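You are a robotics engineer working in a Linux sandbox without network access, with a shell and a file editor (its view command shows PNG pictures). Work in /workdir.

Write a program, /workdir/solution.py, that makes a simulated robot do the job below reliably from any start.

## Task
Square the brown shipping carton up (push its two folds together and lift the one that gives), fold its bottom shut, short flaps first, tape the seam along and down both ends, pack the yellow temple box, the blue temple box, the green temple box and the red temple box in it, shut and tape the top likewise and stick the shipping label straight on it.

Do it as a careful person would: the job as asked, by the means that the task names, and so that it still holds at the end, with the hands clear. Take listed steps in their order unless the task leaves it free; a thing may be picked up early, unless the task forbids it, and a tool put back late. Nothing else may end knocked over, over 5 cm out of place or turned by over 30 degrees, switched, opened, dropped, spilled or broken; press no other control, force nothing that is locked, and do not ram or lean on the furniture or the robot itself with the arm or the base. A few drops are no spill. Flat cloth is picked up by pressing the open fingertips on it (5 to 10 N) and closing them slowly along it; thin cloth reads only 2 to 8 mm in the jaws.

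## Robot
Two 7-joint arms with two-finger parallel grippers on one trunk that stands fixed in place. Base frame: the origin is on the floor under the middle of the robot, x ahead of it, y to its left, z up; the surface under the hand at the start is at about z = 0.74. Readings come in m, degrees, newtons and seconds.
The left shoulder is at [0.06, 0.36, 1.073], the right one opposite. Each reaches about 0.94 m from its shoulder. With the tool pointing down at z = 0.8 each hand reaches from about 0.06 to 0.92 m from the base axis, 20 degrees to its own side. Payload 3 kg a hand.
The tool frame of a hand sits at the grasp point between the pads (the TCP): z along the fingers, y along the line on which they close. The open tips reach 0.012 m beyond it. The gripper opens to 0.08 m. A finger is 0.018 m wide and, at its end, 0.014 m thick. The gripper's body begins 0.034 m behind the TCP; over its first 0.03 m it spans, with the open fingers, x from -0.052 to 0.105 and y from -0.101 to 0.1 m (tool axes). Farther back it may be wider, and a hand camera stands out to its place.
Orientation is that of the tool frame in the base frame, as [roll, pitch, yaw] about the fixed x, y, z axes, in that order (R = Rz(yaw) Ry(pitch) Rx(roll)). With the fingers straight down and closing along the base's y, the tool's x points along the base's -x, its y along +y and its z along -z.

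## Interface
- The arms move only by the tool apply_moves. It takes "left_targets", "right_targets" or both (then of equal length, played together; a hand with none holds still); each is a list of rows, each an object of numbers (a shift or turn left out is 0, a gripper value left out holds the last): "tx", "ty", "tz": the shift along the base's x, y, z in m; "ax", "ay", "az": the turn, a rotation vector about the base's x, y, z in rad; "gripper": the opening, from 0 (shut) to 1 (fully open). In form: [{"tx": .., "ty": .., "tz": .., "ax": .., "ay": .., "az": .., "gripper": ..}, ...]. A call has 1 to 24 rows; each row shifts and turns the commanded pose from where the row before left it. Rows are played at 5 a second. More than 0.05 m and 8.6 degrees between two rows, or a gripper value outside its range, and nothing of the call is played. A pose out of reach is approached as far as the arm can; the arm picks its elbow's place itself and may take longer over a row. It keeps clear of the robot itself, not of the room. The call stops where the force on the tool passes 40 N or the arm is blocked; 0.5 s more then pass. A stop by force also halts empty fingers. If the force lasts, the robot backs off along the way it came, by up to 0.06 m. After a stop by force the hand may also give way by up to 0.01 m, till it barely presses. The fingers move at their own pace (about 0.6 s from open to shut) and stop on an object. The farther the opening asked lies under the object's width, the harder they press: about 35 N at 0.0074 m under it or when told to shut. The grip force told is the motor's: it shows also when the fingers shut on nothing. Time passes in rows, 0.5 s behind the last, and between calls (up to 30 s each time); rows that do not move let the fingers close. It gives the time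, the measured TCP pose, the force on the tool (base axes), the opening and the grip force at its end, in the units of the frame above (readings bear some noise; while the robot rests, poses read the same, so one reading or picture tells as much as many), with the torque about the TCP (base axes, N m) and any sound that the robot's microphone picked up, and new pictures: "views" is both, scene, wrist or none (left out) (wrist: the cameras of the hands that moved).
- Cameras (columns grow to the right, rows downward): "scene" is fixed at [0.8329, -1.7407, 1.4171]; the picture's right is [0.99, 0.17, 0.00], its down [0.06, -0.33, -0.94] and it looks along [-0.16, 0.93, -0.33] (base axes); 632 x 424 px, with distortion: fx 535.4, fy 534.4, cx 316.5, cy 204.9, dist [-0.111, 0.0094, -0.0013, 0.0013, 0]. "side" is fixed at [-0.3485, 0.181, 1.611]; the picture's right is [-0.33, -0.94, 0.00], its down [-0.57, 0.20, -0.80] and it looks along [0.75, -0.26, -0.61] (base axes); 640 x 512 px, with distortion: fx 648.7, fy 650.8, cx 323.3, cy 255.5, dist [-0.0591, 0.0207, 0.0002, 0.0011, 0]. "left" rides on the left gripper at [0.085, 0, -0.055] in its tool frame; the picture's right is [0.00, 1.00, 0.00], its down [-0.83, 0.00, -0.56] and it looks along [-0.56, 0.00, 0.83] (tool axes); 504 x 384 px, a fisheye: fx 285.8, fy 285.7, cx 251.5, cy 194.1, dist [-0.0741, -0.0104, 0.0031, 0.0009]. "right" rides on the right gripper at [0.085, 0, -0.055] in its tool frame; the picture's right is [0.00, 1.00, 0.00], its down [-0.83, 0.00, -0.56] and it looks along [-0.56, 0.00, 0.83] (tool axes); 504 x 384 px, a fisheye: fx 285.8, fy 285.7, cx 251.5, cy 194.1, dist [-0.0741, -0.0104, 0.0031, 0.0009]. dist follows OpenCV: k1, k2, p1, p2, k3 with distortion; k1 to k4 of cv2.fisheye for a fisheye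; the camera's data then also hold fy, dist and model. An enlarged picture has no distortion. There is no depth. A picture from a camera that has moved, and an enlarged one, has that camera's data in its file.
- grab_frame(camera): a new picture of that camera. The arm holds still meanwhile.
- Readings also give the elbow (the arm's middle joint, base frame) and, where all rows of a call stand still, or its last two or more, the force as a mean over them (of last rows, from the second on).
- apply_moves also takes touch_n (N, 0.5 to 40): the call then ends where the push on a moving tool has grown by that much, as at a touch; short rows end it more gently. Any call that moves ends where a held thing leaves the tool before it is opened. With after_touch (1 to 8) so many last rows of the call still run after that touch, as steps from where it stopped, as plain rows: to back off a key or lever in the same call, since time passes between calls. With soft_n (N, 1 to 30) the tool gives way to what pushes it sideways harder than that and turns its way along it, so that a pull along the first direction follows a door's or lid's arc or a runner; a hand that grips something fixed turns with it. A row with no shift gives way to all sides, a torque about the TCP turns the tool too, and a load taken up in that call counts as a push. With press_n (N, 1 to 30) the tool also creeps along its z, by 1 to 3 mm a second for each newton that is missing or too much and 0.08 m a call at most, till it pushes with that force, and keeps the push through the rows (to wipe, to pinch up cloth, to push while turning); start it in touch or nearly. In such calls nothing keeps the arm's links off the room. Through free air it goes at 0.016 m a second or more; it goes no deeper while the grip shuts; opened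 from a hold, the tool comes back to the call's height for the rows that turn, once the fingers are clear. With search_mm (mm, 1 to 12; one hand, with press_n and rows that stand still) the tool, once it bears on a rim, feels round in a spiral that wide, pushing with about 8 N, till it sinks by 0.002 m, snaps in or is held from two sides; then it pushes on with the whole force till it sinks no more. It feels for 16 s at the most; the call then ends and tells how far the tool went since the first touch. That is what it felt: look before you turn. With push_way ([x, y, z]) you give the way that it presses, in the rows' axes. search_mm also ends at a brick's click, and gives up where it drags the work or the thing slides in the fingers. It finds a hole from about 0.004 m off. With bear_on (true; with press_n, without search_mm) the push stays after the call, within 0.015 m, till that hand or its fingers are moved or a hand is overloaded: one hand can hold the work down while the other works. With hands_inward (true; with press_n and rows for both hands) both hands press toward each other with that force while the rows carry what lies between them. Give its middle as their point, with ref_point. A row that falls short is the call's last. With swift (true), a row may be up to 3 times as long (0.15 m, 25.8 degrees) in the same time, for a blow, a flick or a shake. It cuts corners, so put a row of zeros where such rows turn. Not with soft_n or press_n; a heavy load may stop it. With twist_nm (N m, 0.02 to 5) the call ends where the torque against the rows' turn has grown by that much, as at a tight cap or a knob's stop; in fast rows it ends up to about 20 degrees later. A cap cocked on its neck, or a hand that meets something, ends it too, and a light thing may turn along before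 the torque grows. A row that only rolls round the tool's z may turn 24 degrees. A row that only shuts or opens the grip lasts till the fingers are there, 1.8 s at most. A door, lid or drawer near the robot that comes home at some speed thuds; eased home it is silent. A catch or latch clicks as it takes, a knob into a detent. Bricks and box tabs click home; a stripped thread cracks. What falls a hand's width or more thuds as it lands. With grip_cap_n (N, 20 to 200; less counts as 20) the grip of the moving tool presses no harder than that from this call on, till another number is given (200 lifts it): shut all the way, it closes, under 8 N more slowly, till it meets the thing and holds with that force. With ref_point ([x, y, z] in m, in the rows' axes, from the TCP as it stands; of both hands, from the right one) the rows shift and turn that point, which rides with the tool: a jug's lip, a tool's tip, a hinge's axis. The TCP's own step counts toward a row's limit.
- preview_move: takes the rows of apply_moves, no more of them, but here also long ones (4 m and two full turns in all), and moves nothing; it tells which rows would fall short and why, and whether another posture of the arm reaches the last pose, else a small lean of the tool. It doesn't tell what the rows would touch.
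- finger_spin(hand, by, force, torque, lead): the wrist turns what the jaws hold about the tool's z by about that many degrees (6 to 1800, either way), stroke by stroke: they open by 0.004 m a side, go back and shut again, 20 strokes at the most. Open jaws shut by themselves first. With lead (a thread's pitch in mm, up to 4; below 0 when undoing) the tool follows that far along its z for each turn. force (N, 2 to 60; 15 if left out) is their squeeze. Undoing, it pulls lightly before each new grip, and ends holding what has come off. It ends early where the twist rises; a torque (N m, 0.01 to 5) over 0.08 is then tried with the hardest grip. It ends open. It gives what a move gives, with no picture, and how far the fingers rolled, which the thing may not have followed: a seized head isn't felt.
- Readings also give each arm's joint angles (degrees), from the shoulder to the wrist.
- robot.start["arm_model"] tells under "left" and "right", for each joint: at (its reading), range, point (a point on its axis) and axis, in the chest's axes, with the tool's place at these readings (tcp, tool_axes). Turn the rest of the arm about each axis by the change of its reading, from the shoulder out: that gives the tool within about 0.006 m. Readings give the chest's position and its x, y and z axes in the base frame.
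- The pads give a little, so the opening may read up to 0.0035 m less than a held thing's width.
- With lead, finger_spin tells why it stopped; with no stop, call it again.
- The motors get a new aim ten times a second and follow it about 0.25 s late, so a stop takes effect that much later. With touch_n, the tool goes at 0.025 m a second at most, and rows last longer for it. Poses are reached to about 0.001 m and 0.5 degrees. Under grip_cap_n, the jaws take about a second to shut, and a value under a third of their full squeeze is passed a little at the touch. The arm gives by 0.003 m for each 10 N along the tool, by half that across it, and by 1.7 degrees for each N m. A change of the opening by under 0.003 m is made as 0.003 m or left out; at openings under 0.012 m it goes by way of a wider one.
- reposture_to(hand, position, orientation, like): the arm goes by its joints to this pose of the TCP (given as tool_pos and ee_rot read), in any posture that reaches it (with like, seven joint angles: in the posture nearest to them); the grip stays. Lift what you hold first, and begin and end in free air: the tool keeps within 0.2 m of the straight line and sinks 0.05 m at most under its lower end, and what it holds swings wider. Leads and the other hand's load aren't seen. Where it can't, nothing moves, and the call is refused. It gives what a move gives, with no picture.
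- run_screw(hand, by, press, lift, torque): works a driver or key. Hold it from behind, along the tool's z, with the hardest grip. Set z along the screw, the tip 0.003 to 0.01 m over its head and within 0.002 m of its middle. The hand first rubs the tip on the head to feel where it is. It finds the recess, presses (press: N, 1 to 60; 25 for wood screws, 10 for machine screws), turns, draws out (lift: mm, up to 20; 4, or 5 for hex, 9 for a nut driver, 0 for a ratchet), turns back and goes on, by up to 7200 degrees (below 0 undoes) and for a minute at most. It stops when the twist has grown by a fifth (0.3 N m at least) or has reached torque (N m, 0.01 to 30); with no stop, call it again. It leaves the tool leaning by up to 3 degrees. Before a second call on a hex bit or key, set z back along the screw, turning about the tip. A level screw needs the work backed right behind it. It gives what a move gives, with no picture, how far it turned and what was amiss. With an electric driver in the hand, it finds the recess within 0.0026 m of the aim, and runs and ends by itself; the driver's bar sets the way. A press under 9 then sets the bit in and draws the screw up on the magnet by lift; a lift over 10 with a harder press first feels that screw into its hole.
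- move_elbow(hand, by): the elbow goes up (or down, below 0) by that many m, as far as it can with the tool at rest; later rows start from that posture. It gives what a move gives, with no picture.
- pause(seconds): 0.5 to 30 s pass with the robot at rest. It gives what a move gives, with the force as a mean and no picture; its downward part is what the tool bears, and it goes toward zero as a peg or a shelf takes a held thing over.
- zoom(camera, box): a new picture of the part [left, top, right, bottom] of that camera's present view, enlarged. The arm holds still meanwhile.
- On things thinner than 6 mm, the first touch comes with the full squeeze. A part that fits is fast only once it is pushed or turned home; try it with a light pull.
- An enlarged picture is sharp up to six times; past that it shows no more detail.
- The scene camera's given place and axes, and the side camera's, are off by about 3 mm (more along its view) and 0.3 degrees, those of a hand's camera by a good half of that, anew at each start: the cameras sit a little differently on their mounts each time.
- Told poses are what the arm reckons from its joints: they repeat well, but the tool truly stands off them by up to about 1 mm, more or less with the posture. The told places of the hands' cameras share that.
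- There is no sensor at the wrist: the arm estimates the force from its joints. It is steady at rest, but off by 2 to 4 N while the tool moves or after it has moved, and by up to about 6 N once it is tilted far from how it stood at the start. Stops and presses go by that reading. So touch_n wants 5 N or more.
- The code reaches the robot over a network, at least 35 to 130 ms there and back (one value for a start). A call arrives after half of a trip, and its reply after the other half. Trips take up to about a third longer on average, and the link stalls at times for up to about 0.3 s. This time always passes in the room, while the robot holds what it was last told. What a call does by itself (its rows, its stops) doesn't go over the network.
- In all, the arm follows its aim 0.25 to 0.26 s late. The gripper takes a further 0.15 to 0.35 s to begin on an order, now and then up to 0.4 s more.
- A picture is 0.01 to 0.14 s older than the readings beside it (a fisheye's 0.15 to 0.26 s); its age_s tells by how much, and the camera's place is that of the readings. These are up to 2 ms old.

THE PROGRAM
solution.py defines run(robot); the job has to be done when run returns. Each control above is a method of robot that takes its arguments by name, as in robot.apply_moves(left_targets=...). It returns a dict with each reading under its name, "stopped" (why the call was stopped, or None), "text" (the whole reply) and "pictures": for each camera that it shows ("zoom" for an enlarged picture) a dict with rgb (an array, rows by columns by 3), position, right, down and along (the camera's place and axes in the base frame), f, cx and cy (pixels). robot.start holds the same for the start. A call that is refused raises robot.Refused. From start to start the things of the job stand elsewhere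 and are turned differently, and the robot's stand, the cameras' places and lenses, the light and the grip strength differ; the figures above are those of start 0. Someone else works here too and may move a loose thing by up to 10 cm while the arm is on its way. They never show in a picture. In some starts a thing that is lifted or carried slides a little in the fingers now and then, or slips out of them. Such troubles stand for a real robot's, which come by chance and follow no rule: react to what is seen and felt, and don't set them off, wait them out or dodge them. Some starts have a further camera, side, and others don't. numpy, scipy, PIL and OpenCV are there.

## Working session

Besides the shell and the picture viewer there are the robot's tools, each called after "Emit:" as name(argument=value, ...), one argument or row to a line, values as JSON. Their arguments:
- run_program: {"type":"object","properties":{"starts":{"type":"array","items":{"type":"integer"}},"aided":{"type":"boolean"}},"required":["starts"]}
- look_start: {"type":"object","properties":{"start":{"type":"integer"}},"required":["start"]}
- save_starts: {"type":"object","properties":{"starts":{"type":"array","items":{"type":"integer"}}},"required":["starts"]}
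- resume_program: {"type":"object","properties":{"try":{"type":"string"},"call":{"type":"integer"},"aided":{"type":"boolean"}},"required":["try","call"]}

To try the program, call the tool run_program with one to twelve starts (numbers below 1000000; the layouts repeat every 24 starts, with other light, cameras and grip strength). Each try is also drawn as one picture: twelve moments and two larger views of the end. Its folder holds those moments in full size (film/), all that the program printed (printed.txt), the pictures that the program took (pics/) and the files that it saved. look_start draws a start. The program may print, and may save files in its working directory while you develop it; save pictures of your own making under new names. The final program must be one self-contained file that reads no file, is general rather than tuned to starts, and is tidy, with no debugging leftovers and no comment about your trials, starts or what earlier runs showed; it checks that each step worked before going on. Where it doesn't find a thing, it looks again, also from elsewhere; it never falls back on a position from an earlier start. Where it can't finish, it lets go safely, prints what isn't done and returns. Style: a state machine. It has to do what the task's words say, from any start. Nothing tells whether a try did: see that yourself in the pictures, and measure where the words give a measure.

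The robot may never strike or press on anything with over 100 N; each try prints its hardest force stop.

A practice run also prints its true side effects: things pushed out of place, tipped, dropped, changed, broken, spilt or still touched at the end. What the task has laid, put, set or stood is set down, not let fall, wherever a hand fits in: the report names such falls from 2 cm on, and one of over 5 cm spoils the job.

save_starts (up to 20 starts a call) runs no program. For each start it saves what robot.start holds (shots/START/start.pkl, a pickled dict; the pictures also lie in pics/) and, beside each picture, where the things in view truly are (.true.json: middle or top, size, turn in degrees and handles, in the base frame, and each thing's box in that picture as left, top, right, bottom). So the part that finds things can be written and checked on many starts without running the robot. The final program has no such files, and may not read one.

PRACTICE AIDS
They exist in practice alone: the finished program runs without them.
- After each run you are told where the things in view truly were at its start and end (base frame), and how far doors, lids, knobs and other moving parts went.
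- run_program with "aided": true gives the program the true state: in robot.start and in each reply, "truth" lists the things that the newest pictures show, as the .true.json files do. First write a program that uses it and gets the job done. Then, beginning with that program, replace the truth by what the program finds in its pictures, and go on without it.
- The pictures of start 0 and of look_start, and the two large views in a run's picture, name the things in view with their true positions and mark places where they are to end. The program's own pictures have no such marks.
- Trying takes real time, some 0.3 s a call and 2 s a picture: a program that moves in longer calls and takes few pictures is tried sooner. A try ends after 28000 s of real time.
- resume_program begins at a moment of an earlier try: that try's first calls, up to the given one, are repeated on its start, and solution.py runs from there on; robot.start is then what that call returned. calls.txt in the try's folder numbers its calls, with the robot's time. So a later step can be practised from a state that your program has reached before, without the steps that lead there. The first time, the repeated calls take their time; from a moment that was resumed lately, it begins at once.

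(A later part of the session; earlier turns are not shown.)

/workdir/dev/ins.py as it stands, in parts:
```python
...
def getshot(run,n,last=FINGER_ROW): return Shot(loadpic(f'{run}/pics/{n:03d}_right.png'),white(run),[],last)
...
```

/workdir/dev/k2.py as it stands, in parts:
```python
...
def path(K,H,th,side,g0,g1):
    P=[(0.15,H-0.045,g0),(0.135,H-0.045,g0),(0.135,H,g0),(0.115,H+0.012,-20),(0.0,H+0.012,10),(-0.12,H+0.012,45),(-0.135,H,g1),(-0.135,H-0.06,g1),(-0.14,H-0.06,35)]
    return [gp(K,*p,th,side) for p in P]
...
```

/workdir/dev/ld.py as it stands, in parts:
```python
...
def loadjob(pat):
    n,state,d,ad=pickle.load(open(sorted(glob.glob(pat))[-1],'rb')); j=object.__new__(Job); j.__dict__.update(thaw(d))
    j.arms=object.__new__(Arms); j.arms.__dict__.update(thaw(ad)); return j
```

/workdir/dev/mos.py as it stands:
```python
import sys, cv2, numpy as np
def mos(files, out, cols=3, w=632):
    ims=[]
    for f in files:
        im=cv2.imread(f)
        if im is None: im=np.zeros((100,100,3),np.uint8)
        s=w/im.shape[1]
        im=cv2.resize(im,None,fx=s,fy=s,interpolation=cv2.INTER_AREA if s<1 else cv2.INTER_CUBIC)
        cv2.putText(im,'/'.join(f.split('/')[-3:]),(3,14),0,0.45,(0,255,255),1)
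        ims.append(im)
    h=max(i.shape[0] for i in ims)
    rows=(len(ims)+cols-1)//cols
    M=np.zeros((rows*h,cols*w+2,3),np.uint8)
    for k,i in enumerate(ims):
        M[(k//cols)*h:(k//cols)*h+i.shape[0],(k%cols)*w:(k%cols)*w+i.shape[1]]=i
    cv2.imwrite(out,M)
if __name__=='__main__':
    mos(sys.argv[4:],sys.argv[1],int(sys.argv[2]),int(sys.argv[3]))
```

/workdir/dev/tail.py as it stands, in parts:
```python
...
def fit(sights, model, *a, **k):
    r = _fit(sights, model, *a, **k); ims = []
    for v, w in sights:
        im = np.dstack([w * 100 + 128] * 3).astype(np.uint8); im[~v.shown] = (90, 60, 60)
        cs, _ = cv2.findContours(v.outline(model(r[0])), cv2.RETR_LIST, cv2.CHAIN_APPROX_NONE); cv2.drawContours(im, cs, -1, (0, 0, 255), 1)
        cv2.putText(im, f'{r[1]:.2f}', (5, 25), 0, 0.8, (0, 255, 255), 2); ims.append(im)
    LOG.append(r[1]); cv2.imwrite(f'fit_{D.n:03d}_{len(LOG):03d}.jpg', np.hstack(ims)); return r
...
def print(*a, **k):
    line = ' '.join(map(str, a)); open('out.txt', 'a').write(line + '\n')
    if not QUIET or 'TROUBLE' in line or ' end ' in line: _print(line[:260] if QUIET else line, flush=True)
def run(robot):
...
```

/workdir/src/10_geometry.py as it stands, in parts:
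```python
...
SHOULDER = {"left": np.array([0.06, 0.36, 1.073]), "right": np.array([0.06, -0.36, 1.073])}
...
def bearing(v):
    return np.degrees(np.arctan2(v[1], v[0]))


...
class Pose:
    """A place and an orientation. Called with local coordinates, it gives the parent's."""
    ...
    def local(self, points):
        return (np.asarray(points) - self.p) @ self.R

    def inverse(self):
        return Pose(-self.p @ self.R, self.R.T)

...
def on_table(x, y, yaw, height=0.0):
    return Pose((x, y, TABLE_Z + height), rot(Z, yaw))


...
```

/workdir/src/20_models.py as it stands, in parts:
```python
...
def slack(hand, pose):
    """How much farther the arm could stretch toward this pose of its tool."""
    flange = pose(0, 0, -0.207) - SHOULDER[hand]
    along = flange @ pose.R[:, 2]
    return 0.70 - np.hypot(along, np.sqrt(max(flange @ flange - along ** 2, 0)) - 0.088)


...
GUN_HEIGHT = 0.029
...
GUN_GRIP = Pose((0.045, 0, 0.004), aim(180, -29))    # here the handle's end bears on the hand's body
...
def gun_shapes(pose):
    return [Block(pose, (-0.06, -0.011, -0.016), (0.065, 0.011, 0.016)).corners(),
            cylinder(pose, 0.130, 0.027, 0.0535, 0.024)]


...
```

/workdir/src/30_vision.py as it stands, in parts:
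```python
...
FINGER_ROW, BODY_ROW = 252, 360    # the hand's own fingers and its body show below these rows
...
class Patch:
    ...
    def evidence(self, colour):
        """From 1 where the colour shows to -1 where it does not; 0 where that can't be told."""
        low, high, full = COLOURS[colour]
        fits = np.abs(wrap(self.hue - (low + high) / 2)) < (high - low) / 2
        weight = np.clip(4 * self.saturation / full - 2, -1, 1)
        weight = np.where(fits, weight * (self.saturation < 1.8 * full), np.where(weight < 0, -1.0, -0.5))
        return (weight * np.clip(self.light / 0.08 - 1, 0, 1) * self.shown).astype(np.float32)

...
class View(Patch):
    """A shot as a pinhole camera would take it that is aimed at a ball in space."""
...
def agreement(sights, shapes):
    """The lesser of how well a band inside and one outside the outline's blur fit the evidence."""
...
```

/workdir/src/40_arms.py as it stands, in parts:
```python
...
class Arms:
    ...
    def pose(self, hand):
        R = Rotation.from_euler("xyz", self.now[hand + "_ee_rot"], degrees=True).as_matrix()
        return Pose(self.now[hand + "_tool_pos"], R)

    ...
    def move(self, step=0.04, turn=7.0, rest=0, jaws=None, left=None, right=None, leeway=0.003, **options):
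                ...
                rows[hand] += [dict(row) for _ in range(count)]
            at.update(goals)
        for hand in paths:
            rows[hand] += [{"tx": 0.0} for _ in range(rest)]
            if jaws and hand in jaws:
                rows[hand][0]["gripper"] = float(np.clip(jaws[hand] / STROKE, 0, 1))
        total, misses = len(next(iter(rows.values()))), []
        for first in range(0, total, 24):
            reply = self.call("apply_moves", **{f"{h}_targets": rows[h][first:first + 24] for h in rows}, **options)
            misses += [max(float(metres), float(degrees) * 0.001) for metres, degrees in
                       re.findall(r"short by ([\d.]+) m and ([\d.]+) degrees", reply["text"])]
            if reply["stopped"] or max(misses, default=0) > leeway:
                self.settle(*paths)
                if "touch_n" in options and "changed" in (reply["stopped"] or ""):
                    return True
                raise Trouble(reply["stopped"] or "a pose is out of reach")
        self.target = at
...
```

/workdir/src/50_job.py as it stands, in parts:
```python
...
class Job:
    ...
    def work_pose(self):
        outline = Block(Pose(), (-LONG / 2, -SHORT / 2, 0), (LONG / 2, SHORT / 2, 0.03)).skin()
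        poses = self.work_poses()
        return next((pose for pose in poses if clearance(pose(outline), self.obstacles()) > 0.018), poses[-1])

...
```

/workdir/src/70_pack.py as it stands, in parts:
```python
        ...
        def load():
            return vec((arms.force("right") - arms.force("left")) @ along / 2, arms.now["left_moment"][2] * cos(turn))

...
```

View /tmp/m.png

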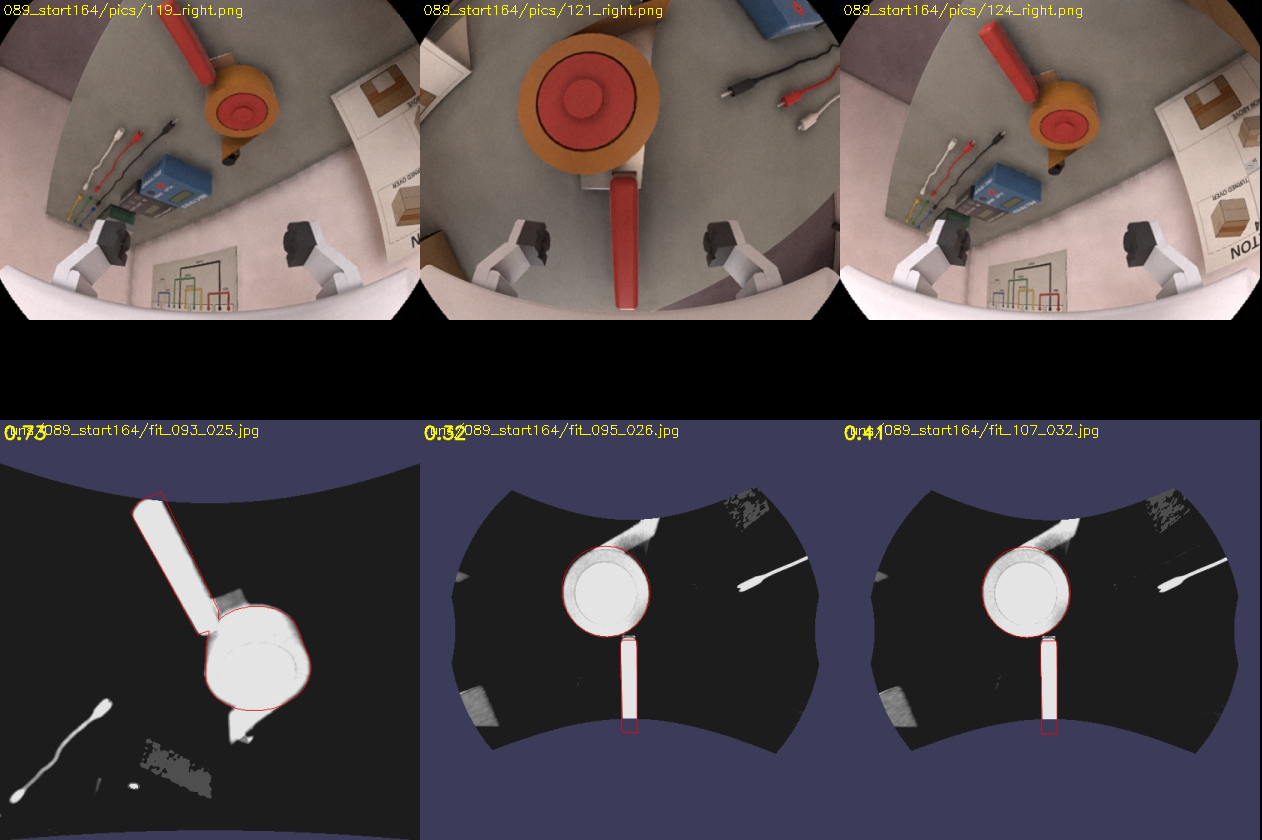

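```bash
cd /workdir; cat dev/ins.py | head -30; cat dev/ld.py; sed -n 1,60p dev/kin.py
```

```text
from ld import *
def white(run): return white_of(loadpic(run+'/pics/000_right.png'))
def getshot(run,n,last=FINGER_ROW): return Shot(loadpic(f'{run}/pics/{n:03d}_right.png'),white(run),[],last)
def gather():
    out=[]
    for run in sorted(glob.glob('runs/0[6-9]*')):
        if int(run[5:8])<69 or not os.path.exists(run+'/pics/000_right.png'): continue
        for f in sorted(glob.glob(run+'/pics/*_right.json')):
            if 'true' in f: continue
            d=json.load(open(f))
            if 'along' not in d: continue
            if not (1.15<d['position'][2]<1.18 and d['along'][2]<-0.88): continue
            n=int(os.path.basename(f)[:3]); s=getshot(run,n)
            R=s.pose.R; tool=R@np.array([[0,1,0],[-.83,0,-.56],[-.56,0,.83]]); 
            rim=s.pose.p+tool@(0.24*vec(-sin(20),0,cos(20)))
            if abs(rim[2]-0.9288)>0.008: continue
            c=Carton(on_table(*rim[:2],bearing(-tool[:,0])-90),True)
            p=Patch(s,s.pose(np.array([[[0.0,0.03,0.1],[0.025,0.03,0.1],[-0.025,0.03,0.1],[0,0.015,0.1]]])))
            rgb=s.picture['rgb'][285:320,235:270].reshape(-1,3).mean(0)
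            out.append((run,n,c.pose.p,c.pose.yaw))
    return out
if __name__=='__main__':
    o=gather(); print(len(o)); keep=[]
    for run,n,p,yaw in o:
        s=getshot(run,n); c=Carton(on_table(*p[:2],yaw),True)
        sights=carton_sights([s],c.pose(0,0,0.07),0.26)
        sc=agreement(sights,corners_of(c.boards()))
        # held box: bright sticker and colour between the fingers
        v=Patch(s,s.pose(np.dstack(np.meshgrid(np.linspace(-0.035,0.035,40),np.linspace(0.0,0.018,8))+(np.full((8,40),0.1),))))
        held=max((v.evidence(k)>0.3).mean() for k in PACKING_ORDER)>0.08
"load the built sources without the dev tail; helpers to load pictures and states"
import glob,json,pickle,sys,os
sys.path.insert(0,'/workdir/dev')
exec(''.join(open(f).read() for f in sorted(glob.glob('/workdir/src/[1-9]*.py'))))
np.set_printoptions(precision=3,suppress=True,linewidth=200)
def loadpic(f):
    d=json.load(open(f[:-4]+'.json')); d['rgb']=cv2.imread(f)[:,:,::-1].copy(); return d
def loadshot(f,last_row=FINGER_ROW):
    run=os.path.dirname(f); cam=f[:-4].split('_')[-1]; st=sorted(glob.glob(run+'/../st_*.pkl'))[0]
    return Shot(loadpic(f),pickle.load(open(st,'rb'))[3]['white'][cam],[],last_row)
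def thaw(x):
    if isinstance(x,tuple) and len(x)==3 and isinstance(x[0],str) and x[0]=='obj':
        o=object.__new__(globals()[x[1]]); o.__dict__.update(thaw(x[2])); return o
    return {k:thaw(v) for k,v in x.items()} if isinstance(x,dict) else [thaw(v) for v in x] if isinstance(x,list) else x
def loadjob(pat):
    n,state,d,ad=pickle.load(open(sorted(glob.glob(pat))[-1],'rb')); j=object.__new__(Job); j.__dict__.update(thaw(d))
    j.arms=object.__new__(Arms); j.arms.__dict__.update(thaw(ad)); return j
from lib0 import *
LO=A(-164,-99,-164,6,-164,-33,-209); HI=A(164,99,164,174,164,179,119)
SH={'right':A(0.06,-0.36,1.073),'left':A(0.06,0.36,1.073)}
MIR=np.diag([1.,-1,1])
def Rzs(a):
    c,s=np.cos(a),np.sin(a); o,l=np.zeros_like(a),np.ones_like(a)
    return np.stack([c,-s,o,s,c,o,o,o,l],-1).reshape(a.shape+(3,3))
def Rys(a):
    c,s=np.cos(a),np.sin(a); o,l=np.zeros_like(a),np.ones_like(a)
    return np.stack([c,o,s,o,l,o,-s,o,c],-1).reshape(a.shape+(3,3))
def chain(h,q):
    "points: shoulder, upper, elbow, fore, wrist, o7, tcp; R"
    q=np.radians(np.atleast_2d(A(q))); R=Rzs(q[:,0])@Rys(q[:,1]); P=[np.zeros((len(q),3))]
    P.append(R@A(0,0,.316)); R=R@Rzs(q[:,2]); P.append(P[-1]+R@A(.0825,0,0)); R=R@Rys(q[:,3])
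    P.append(P[-1]+R@A(-.0825,0,0.08)); P.append(P[-1]+R@A(0,0,.304)); R=R@Rzs(q[:,4])@Rys(q[:,5])
    P.append(P[-1]+R@A(-.088,0,0)); R=R@Rzs(q[:,6]); P.append(P[-1]+R@A(0,0,.207))
    P=np.stack(P,1)
    if h=='left': P=P@MIR; R=MIR@R@MIR
    return P+SH[h],R
def iks(h,p,R,n=330,flip=False):
    "all postures (degrees) within the joint ranges"
    d=A(p)-SH[h]
    if h=='left': d=MIR@d; R=MIR@R@MIR
    q7=np.radians(np.linspace(LO[6],HI[6],n)); R6=R@Rzs(-q7)
    W=d-0.207*R[:,2]+0.088*R6[:,:,0]
    a,b=np.hypot(.0825,.316),np.hypot(.0825,.384)
    c=((W**2).sum(1)-a*a-b*b)/(2*a*b); ok=np.abs(c)<1
    q4=np.arccos(np.clip(c,-1,1))+np.arctan2(.0825,.316)+np.arctan2(.0825,.384)
    w4=Rys(-q4)@A(.0825,0,.316)+A(-.0825,0,.384)
    e=np.einsum('nji,nj->ni',R6,W); r=np.hypot(e[:,0],e[:,2]); ok&=np.abs(w4[:,2])<r
    out=[]
    for s in(1,-1):
        q6=-np.arctan2(e[:,0],e[:,2])+s*np.arccos(np.clip(w4[:,2]/r,-1,1))
        q5=np.arctan2(-e[:,1]*np.sign(w4[:,0]),(e[:,0]*np.cos(q6)+e[:,2]*np.sin(q6))*np.sign(w4[:,0]))
        R3=R6@Rys(-q6)@Rzs(-q5)@Rys(-q4)
        q2=np.arccos(np.clip(R3[:,2,2],-1,1)); q1=np.arctan2(R3[:,1,2],R3[:,0,2]); q3=np.arctan2(R3[:,2,1],-R3[:,2,0])
        for f in(0,1):
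            Q=np.column_stack([q1+f*np.pi,q2*(1-2*f),q3+f*np.pi,q4,q5,q6,q7])
            Q[:,:6]=(Q[:,:6]+np.pi)%(2*np.pi)-np.pi
            Q=np.degrees(Q[ok]); out.append(Q[((Q>LO)&(Q<HI)).all(1)])
    return np.vstack(out)
def margin(Q):
    m=np.minimum(Q-LO,HI-Q); m[...,3]=np.minimum(m[...,3],Q[...,3]-45); return m.min(-1)
def dense(W,step=0.03,ang=6):
    out=[W[0]]
    for (p,R),(q,S) in zip(W[:-1],W[1:]):
        rv=Rot.from_matrix(S@R.T).as_rotvec(); k=int(max(1,np.ceil(np.linalg.norm(q-p)/step),np.ceil(np.degrees(np.linalg.norm(rv))/ang)))
        out+=[(p+(q-p)*i/k,Rot.from_rotvec(rv*i/k).as_matrix()@R) for i in range(1,k+1)]
    return out
def best_path(h,W,jump=18,q0=None,score=None):
    "max-min joint margin along a path"
    D=dense(W); back=[]; QS=[]
    for k,(p,R) in enumerate(D):
        Q=iks(h,p,R); Q=Q[np.abs(Q[:,0])<110]
        if k==0 and q0 is not None and len(Q): Q=Q[[np.abs(Q-q0).sum(1).argmin()]]
        if not len(Q): return -1,f'unreachable {k}/{len(D)}'
        m=margin(Q) if score is None else score(Q,k/len(D))
        if k==0: v=m; c=np.zeros(len(Q))
        else:
            d=np.abs(Q[:,None]-QS[-1][None]).max(2)
```

```bash
cd /workdir; cat > dev/gs.py <<'E'
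from ins import *
import multiprocessing as mp
def one(run):
    o=[]
    for st in sorted(glob.glob(run+'/st_*_take_gun.pkl'))[:1]:
        n=int(os.path.basename(st)[3:6]); L=[l for l in open(run+'/log.txt') if n<int(l.split()[0])<n+12 and 'reposture_to' in l]
        if not L: continue
        m=re.search(r'r\[(.*?)\].*q\[(.*?)\]',L[0]); p=np.array(m[1].split(),float)/1000; q=m[2]
        for f in sorted(glob.glob(run+'/pics/*_right.json')):
            if 'true' in f: continue
            d=json.load(open(f))
            if 'position' in d and abs(np.linalg.norm(d['position']-p)-0.101)<0.003 and d['along'][2]<-0.97:
                s=getshot(run,int(os.path.basename(f)[:3]),BODY_ROW); R=s.pose.R@np.array([[0,1,0],[-.83,0,-.56],[-.56,0,.83]])
                g=Pose(p-Z*0.09,R)@GUN_GRIP.inverse(); g=on_table(*g.p[:2],g.yaw,GUN_HEIGHT); r=[]
                for rim in (0,0.003,0.005):
                    view=View(s,g(0.07,0,0),0.18,rim); S=[(view,np.maximum(view.evidence('red'),view.evidence('orange')))]
                    if rim==0: x,_=fit(S,lambda q:gun_shapes(on_table(*q,GUN_HEIGHT)),(*g.p[:2],g.yaw),(.01,.01,4))
                    r.append(agreement(S,gun_shapes(on_table(*x,GUN_HEIGHT))))
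                o.append(f"{run[5:]} yaw{g.yaw:.0f} rel{g.yaw-bearing(g.p-SHOULDER['right']):.0f} sl{slack('right',g@GUN_GRIP)*1000:.0f} q[{q}] {np.round(r,2)}"); break
    return o
for o in mp.Pool(8).map(one,sorted(glob.glob('runs/08[0-9]*')+glob.glob('runs/079*'))):
    for l in o: print(l)
E
python3 dev/gs.py; nproc
```

```text
2multiprocessing.pool.RemoteTraceback: 
"""
Traceback (most recent call last):
  File "/workdir/dev/gs.py", line 13, in one
    s=getshot(run,int(os.path.basename(f)[:3]),BODY_ROW); R=s.pose.R@np.array([[0,1,0],[-.83,0,-.56],[-.56,0,.83]])
  File "/workdir/dev/ins.py", line 3, in getshot
    def getshot(run,n,last=FINGER_ROW): return Shot(loadpic(f'{run}/pics/{n:03d}_right.png'),white(run),[],last)
                                                                                             ~~~~~^^^^^
  File "/workdir/dev/ins.py", line 2, in white
    def white(run): return white_of(loadpic(run+'/pics/000_right.png'))
                                    ~~~~~~~^^^^^^^^^^^^^^^^^^^^^^^^^^^
  File "/workdir/dev/ld.py", line 7, in loadpic
    d=json.load(open(f[:-4]+'.json')); d['rgb']=cv2.imread(f)[:,:,::-1].copy(); return d
                ~~~~^^^^^^^^^^^^^^^^
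FileNotFoundError: [Errno 2] No such file or directory: 'runs/082_start33/pics/000_right.json'
"""

The above exception was the direct cause of the following exception:

Traceback (most recent call last):
  File "/workdir/dev/gs.py", line 21, in <module>
    for o in mp.Pool(8).map(one,sorted(glob.glob('runs/08[0-9]*')+glob.glob('runs/079*'))):
             ~~~~~~~~~~~~~~^^^^^^^^^^^^^^^^^^^^^^^^^^^^^^^^^^^^^^^^^^^^^^^^^^^^^^^^^^^^^^^
FileNotFoundError: [Errno 2] No such file or directory: 'runs/082_start33/pics/000_right.json'
```

```bash
cd /workdir; sed -i "s/^    o=\[\]$/    o=[]\n    if not os.path.exists(run+'\/pics\/000_right.json'): return o/; s/Pool(8)/Pool(2)/" dev/gs.py; python3 dev/gs.py 2>&1 | tail -50
```

```text
079_start3 yaw26 rel35 sl15 q[17 68 -46 64 78 52 110] [0.59 0.83 0.86]
079_start4 yaw30 rel42 sl30 q[13 62 -41 70 74 51 100] [0.58 0.8  0.83]
079_start5 yaw25 rel35 sl16 q[17 68 -47 64 78 52 110] [0.74 0.83 0.85]
079_start7 yaw27 rel36 sl13 q[17 68 -46 63 77 52 109] [0.7  0.74 0.75]
079_start8 yaw21 rel35 sl7 q[13 72 -51 60 82 55 112] [0.64 0.75 0.77]
080_start35 yaw26 rel35 sl14 q[17 68 -46 63 77 52 110] [0.77 0.84 0.86]
080_start36 yaw29 rel38 sl8 q[15 69 -46 61 77 53 109] [0.71 0.76 0.77]
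080_start37 yaw26 rel41 sl68 q[18 58 -45 83 80 50 95] [0.68 0.78 0.8 ]
080_start44 yaw19 rel32 sl16 q[16 70 -51 64 82 53 112] [0.73 0.75 0.75]
080_start46 yaw28 rel37 sl14 q[17 68 -46 64 78 53 108] [0.62 0.75 0.76]
080_start47 yaw30 rel42 sl31 q[13 62 -40 71 74 51 100] [0.65 0.77 0.8 ]
081_start25 yaw25 rel42 sl28 q[7 62 -39 69 72 51 101] [0.36 0.81 0.86]
081_start60 yaw28 rel37 sl10 q[16 69 -46 62 77 53 109] [0.6  0.79 0.81]
081_start68 yaw18 rel31 sl14 q[16 71 -52 64 82 52 114] [0.62 0.68 0.69]
081_start70 yaw25 rel33 sl19 q[19 68 -46 66 78 51 111] [0.53 0.84 0.85]
081_start71 yaw28 rel41 sl34 q[14 62 -40 72 73 50 102] [0.68 0.79 0.8 ]
085_start120 yaw30 rel42 sl32 q[13 62 -40 71 73 51 100] [0.61 0.84 0.86]
085_start122 yaw26 rel36 sl15 q[17 68 -46 64 77 52 109] [0.63 0.88 0.91]
085_start123 yaw26 rel35 sl15 q[17 68 -46 64 77 51 109] [0.61 0.81 0.83]
085_start124 yaw30 rel42 sl33 q[13 62 -40 72 74 51 100] [0.74 0.77 0.78]
085_start125 yaw29 rel38 sl9 q[16 69 -46 61 77 54 108] [0.51 0.77 0.78]
085_start127 yaw26 rel35 sl14 q[17 68 -46 64 77 52 110] [0.59 0.75 0.77]
085_start128 yaw18 rel31 sl13 q[16 71 -51 63 82 52 114] [0.75 0.8  0.82]
085_start129 yaw29 rel42 sl32 q[13 62 -40 71 73 51 101] [0.62 0.8  0.83]
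085_start133 yaw26 rel41 sl67 q[17 58 -45 82 80 50 96] [0.73 0.74 0.76]
085_start139 yaw27 rel36 sl13 q[17 69 -47 63 78 52 109] [0.67 0.83 0.85]
085_start141 yaw26 rel35 sl14 q[17 68 -47 64 78 52 110] [0.7  0.78 0.8 ]
085_start143 yaw29 rel42 sl32 q[13 62 -40 71 74 51 101] [0.66 0.75 0.78]
089_start144 yaw30 rel42 sl28 q[12 62 -40 70 73 51 100] [0.52 0.73 0.75]
089_start145 yaw24 rel41 sl29 q[9 63 -42 69 74 52 102] [0.46 0.73 0.77]
089_start152 yaw21 rel34 sl11 q[14 71 -51 62 81 54 112] [0.56 0.76 0.79]
089_start154 yaw26 rel35 sl13 q[17 68 -46 63 77 52 110] [0.55 0.78 0.81]
089_start155 yaw26 rel36 sl14 q[17 68 -46 64 78 52 110] [0.56 0.78 0.8 ]
089_start156 yaw25 rel33 sl16 q[20 70 -51 64 82 53 111] [0.57 0.7  0.71]
089_start159 yaw24 rel33 sl15 q[20 70 -51 64 82 53 112] [0.59 0.7  0.71]
089_start160 yaw25 rel34 sl19 q[18 68 -46 65 77 51 110] [0.66 0.74 0.76]
089_start161 yaw27 rel36 sl14 q[17 68 -46 64 77 52 109] [0.77 0.86 0.86]
089_start162 yaw26 rel36 sl13 q[17 68 -46 63 77 52 110] [0.77 0.82 0.83]
089_start164 yaw18 rel31 sl11 q[15 72 -52 62 82 53 114] [0.31 0.79 0.91]
089_start166 yaw25 rel34 sl17 q[18 68 -46 64 78 51 110] [0.7  0.71 0.72]
```

```bash
cd /workdir; d=runs/089_start144; python3 dev/mos.py /tmp/m.png 2 620 $d/pics/215_right.png $(ls $d/film/* | tail -2) runs/089_start144/pics/000_side.png; ls $d/film; python3 - <<'E'
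import sys; sys.path.insert(0,'dev')
from ld import *
for r in sorted(glob.glob('runs/089*'))+sorted(glob.glob('runs/085*')):
    j=loadjob(r+'/st_*_open_tube.pkl'); T=j.table; w=j.work_pose()
    print(r[5:], int(r[-3:])%24, 'gun',np.round(T.local(j.gun.p)[:2]-(T.local(SHOULDER['right'])[0],0),3), round(j.gun.yaw-T.yaw), 'sh y',round(T.local(SHOULDER['right'])[1],3),'work',np.round(T.local(w.p)[:2]-(T.local(SHOULDER['right'])[0],0),3))
E
```

```text
00_0s.png
01_32s.png
02_51s.png
03_77s.png
04_96s.png
05_130s.png
06_155s.png
07_197s.png
08_234s.png
09_290s.png
10_345s.png
11_406s.png
089_start144 0 gun [0.724 0.109] 99 sh y -0.311 work [0.305 0.133]
089_start145 1 gun [0.771 0.108] 99 sh y -0.265 work [0.341 0.133]
089_start152 8 gun [0.772 0.109] 99 sh y -0.311 work [0.334 0.133]
089_start154 10 gun [0.723 0.11 ] 99 sh y -0.359 work [0.303 0.133]
089_start155 11 gun [0.731 0.113] 99 sh y -0.353 work [0.308 0.133]
089_start156 12 gun [0.727 0.114] 100 sh y -0.363 work [0.301 0.133]
089_start159 15 gun [0.724 0.113] 98 sh y -0.362 work [0.304 0.133]
089_start160 16 gun [0.719 0.114] 99 sh y -0.361 work [0.3   0.133]
089_start161 17 gun [0.719 0.112] 99 sh y -0.36 work [0.303 0.133]
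089_start162 18 gun [0.727 0.113] 99 sh y -0.359 work [0.302 0.133]
089_start164 20 gun [0.769 0.108] 99 sh y -0.317 work [0.299 0.133]
089_start166 22 gun [0.729 0.113] 99 sh y -0.352 work [0.307 0.133]
085_start120 0 gun [0.728 0.11 ] 99 sh y -0.307 work [0.306 0.133]
085_start122 2 gun [0.717 0.111] 99 sh y -0.363 work [0.298 0.133]
085_start123 3 gun [0.72 0.11] 99 sh y -0.359 work [0.301 0.133]
085_start124 4 gun [0.726 0.108] 99 sh y -0.31 work [0.304 0.133]
085_start125 5 gun [0.733 0.112] 99 sh y -0.347 work [0.31  0.133]
085_start127 7 gun [0.72  0.111] 99 sh y -0.36 work [0.3   0.133]
085_start128 8 gun [0.776 0.111] 99 sh y -0.312 work [0.333 0.133]
085_start129 9 gun [0.726 0.108] 99 sh y -0.311 work [0.304 0.133]
085_start133 13 gun [0.725 0.109] 99 sh y -0.262 work [0.312 0.133]
085_start139 19 gun [0.727 0.112] 99 sh y -0.36 work [0.303 0.133]
085_start141 21 gun [0.723 0.113] 99 sh y -0.366 work [0.299 0.133]
085_start143 23 gun [0.728 0.109] 98 sh y -0.308 work [0.305 0.133]
```

View /tmp/m.png

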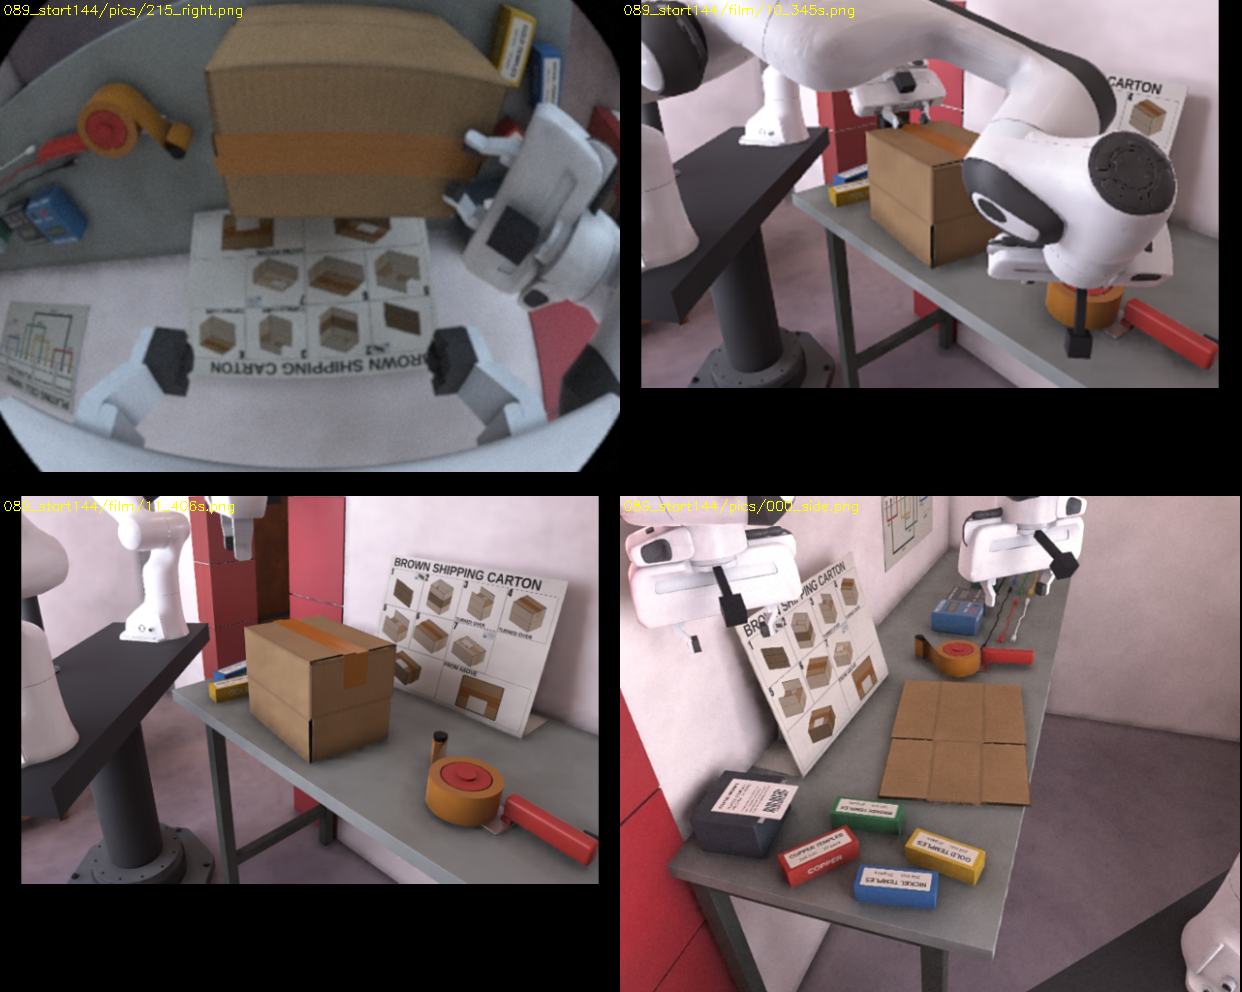

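```bash
cd /workdir; d=runs/089_start145; f() { grep -v grab_frame | sed 's/apply_moves/am/; s/reposture_to/rp/' | cut -c1-${1:-200}; }; awk '$1>73 && $1<83' $d/log.txt | f 230; grep -B3 -A22 "^81 TROUBLE" $d/out.txt | cut -c1-150;  grep -B16 -A26 "^218 TROUBLE" $d/out.txt | cut -c1-150
```

```text
74 am t=163.3 l[624 -164 996] F[1 0 -1] w0.0 q[28 36 25 92 92 -3 -107]    | Lb93 Lw88 Rb94  cart[-9 -1] -0.2
75 am t=167.3 l[564 -206 943] F[0 -2 7] w0.0 q[50 38 3 88 132 2 -136]    | Kb90 Lb93 Lw88 Rb94  cart[-7 -5] 0.8
76 am t=168.8 r[554 -341 1058] F[1 -1 -1] w79.9 q[-8 -12 8 135 8 50 -38]    | Kb90 Kt2 Lb90 Lw88 Rb90  cart[-7 -4] 0.8
77 am t=171.0 r[531 -393 1030] F[1 -2 0] w0.0 q[-10 -10 6 136 1 53 -39]    | Kb90 Kt2 Lb90 Lw88 Rb90  cart[-7 -4] 0.8
78 am t=176.4 r[600 -345 954] F[1 1 4] w0.0 q[-7 8 9 128 -2 44 -32]    | Kb90 Kt2 Fb81 Lb90 Lw88 Rb90  cart[-6 -4] 0.8
79 am t=177.7 r[606 -342 940] F[-4 -2 8] w0.0 q[-7 10 9 127 -2 43 -31]    | Kb90 Kt2 Fb90 Lb90 Lw88 Rb90  cart[-5 1] 1.8
80 am t=179.9 l[532 -231 972] F[0 0 -0] w47.5 q[34 42 33 83 112 -18 -127]    | Kb90 Kt5 Fb90 Lb90 Lw88 Rb90  cart[-4 2] 1.8
81 am t=181.7 l[532 -231 949] F[0 -1 -0] w47.5 q[41 42 22 83 120 -12 -130]  stopped in row 5 (left hand): the arm was blocked (arm near the other arm); the commanded pose is now the measured one  | Kb89 Kt5 Fb89 Lb90 Lw88 Rb90  ca
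82 am t=184.3 l[520 -212 1099] F[1 1 -1] w47.5 q[23 39 49 73 131 -33 -153] r[607 -341 1107] F[0 -2 -2] w0.0 q[-7 -2 9 115 0 66 -32]    | Kb53 Kt5 Fb51 Lb89 Lw88 Rb89  cart[-5 0] 1.8
  60 see d[29 1] y-59.2 sh89 fl[0 68 0 2] s0.79 err[2 -1] 0.2 Lw90 Rb67 
  70 see d[-28 7] y-55.8 sh88 fl[-1 68 0 68] s0.82 err[-1 -1] -0.2 Lb67 Lw88 Rb67 
70 fold_long_flaps t=152 real=198
81 TROUBLE fold_long_flaps stopped in row 5 (left hand): the arm was blocked (arm near the other arm); the commanded pose is now the measured one ['fo
  81  Kb89 Kt5 Fb89 Lb90 Lw88 Rb90  l[-103 0 209] F[1 -0 -0] w48 e0 r[30 0 203] F[2 -0 5] w0 e5
81 recover_folding t=182 real=247
  87 see d[-4 1] y-54.8 sh88 fl[51 85 53 79] s0.91 err[0 -1] 0.8 Kb53 Fb51 Lb89 Lw88 Rb89 
  87 see d[-0 -0] y-54.9 sh88 fl[52 85 52 82] s0.91 err[1 -1] 0.9 Kb53 Fb51 Lb89 Lw88 Rb89 
87 fold_short_flaps t=192 real=284
89 fold_long_flaps t=201 real=310
  103 see d[-0 2] y-53.4 sh88 fl[90 90 90 90] s0.78 err[1 -1] 0.4 Kb90 Kt4 Fb90 Lb90 Lw88 Rb90 
103 find_gun_home t=231 real=379
  105 gun y54 moved[0 -1 0] slack-65 s0.76 
105 take_gun t=237 real=387
  111 gun y24 moved[-26 23 0] slack28 s0.61 
  117 inhand d[1 0 0] piv-0.0 s0.55 w22.1 grip25 err h[2 -0 1] c[2 -1 -2]
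117 bring_gun t=259 real=418
121 tape_right_end t=269 real=436
    123 free lag-0.4 F1.9 cant0
  124 inhand d[-0 0 0] piv0.0 s0.61 w22.1 grip25 err h[1 0 -0] c[0 -1 -3]
    126 bear 172 lag3.2 F5.5 d1.5
    127 bear 162 lag2.9 F5.4 d1.5
    128 bear 154 lag2.9 F4.7 d1.5
    129 bear 140 lag2.6 F5.9 d1.5
  125-130 lay 154..126 depth1.5 w22.1 q[-72 71 66 81 20 58 -38] cart[-3 -2] 0.4 rr
132 tape_seam t=286 real=473
  156-157 lay 15..15 depth21.6 w27.1 q[-100 68 94 138 -74 15 6] cart[-3 -2] 0.4 r
  157-160 lay -10..-10 depth20.6 w27.4 q[-102 61 95 142 -81 10 15] cart[-3 -2] 0.4 r
    171 free lag-0.9 F-5.9 cant2
  172 inhand d[3 0 -0] piv0.0 s0.60 w21.8 grip25 err h[1 -0 -1] c[1 -1 -1]
    181 free lag-1.2 F-4.8 cant-2
  182 inhand d[3 0 0] piv0.0 s0.59 w21.8 grip25 err h[2 -0 -2] c[2 -2 -1]
    189 free lag-1.5 F-4.6 cant4
  190 inhand d[3 0 0] piv-0.0 s0.60 w21.8 grip25 err h[2 -0 -2] c[1 -0 -1]
    197 free lag-2.1 F-3.7 cant-4
  198 inhand d[3 0 0] piv-0.0 s0.59 w21.8 grip25 err h[3 -0 -1] c[2 -1 -0]
  163-203 lay -114..-114 depth1.1 w21.8 q[-103 52 115 149 -105 22 50] cart[-1 -6] 0.4 rrrrrrr
203 tape_left_end t=395 real=666
    208 free lag3.1 F-0.6 cant0
  209 inhand d[3 -0 0] piv0.0 s0.51 w21.8 grip25 err h[2 -1 -2] c[2 -2 -1]
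    218 bear -128 lag3.9 F0.6 d22.4
  210-218 lay -178..-178 depth22.4 w21.8 q[-79 6 136 161 -126 76 75] cart[27 -6] 0.4 
218 TROUBLE tape_left_end the roller finds no firm board ['tape_left_end:1290', 'lt:2036']
  218  Kb90 Kt2 Fb90 Lb90 Lw88 Rb90  l[-56 69 203] F[0 1 17] w0 e11 r[-298 5 240] F[-1 2 -6] w22 e5
218 recover_taping t=417 real=701
221 return_gun t=422 real=707
227 lay_gun_down t=438 real=729
  228 inhand d[2 0 0] piv-0.0 s0.55 w22.1 grip25 err h[2 -0 0] c[1 -0 -4]
233 look_again_for_gun t=446 real=744
  238 see d[31 -6] y-53.1 sh87 fl[86 90 88 90] s0.92 err[-1 -0] 0.1 Kb90 Fb90 Lb90 Lw88 Rb90 
238 recover_folding t=457 real=760
  244 see d[-1 -0] y-53.4 sh87 fl[84 91 86 91] s0.93 err[0 0] 0.4 Kb90 Fb90 Lb90 Lw88 Rb90 
  244 see d[-0 0] y-53.5 sh87 fl[84 91 85 91] s0.92 err[0 -0] 0.5 Kb90 Fb90 Lb90 Lw88 Rb90 
244 fold_short_flaps t=468 real=780
246 bring_back t=479 real=788
  249 see d[-1 0] y-53.4 sh87 fl[84 91 85 91] s0.93 err[1 -0] 0.4 Kb90 Fb90 Lb90 Lw88 Rb90 
  261 carried gap-6 skew-2.6 N11.8 F[-1 -88 22] lag0 n261
  268 see d[0 -1] y-59.7 sh87 fl[84 91 85 91] s0.91 err[0 -1] -0.3 Kb90 Fb90 Lb90 Lw88 Rb90 
268 fold_short_flaps t=516 real=844
270 fold_long_flaps t=523 real=851
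  284 see d[0 3] y-59.7 sh87 fl[90 90 90 90] s0.77 err[1 -1] 0.7 Kb90 Kt2 Fb90 Lb90 Lw88 Rb90 
284 find_gun_home t=554 real=895
  286 gun y23 moved[-25 25 0] slack30 s0.68 
286 take_gun t=557 real=902
  292 inhand d[1 -0 0] piv0.0 s0.54 w22.1 grip25 err h[3 0 1] c[2 -1 -2]
292 bring_gun t=568 real=925
296 tape_right_end t=579 real=952
    298 free lag0.2 F1.7 cant0
  299 inhand d[1 0 0] piv0.0 s0.61 w22.1 grip25 err h[2 0 0] c[1 -0 -2]
```

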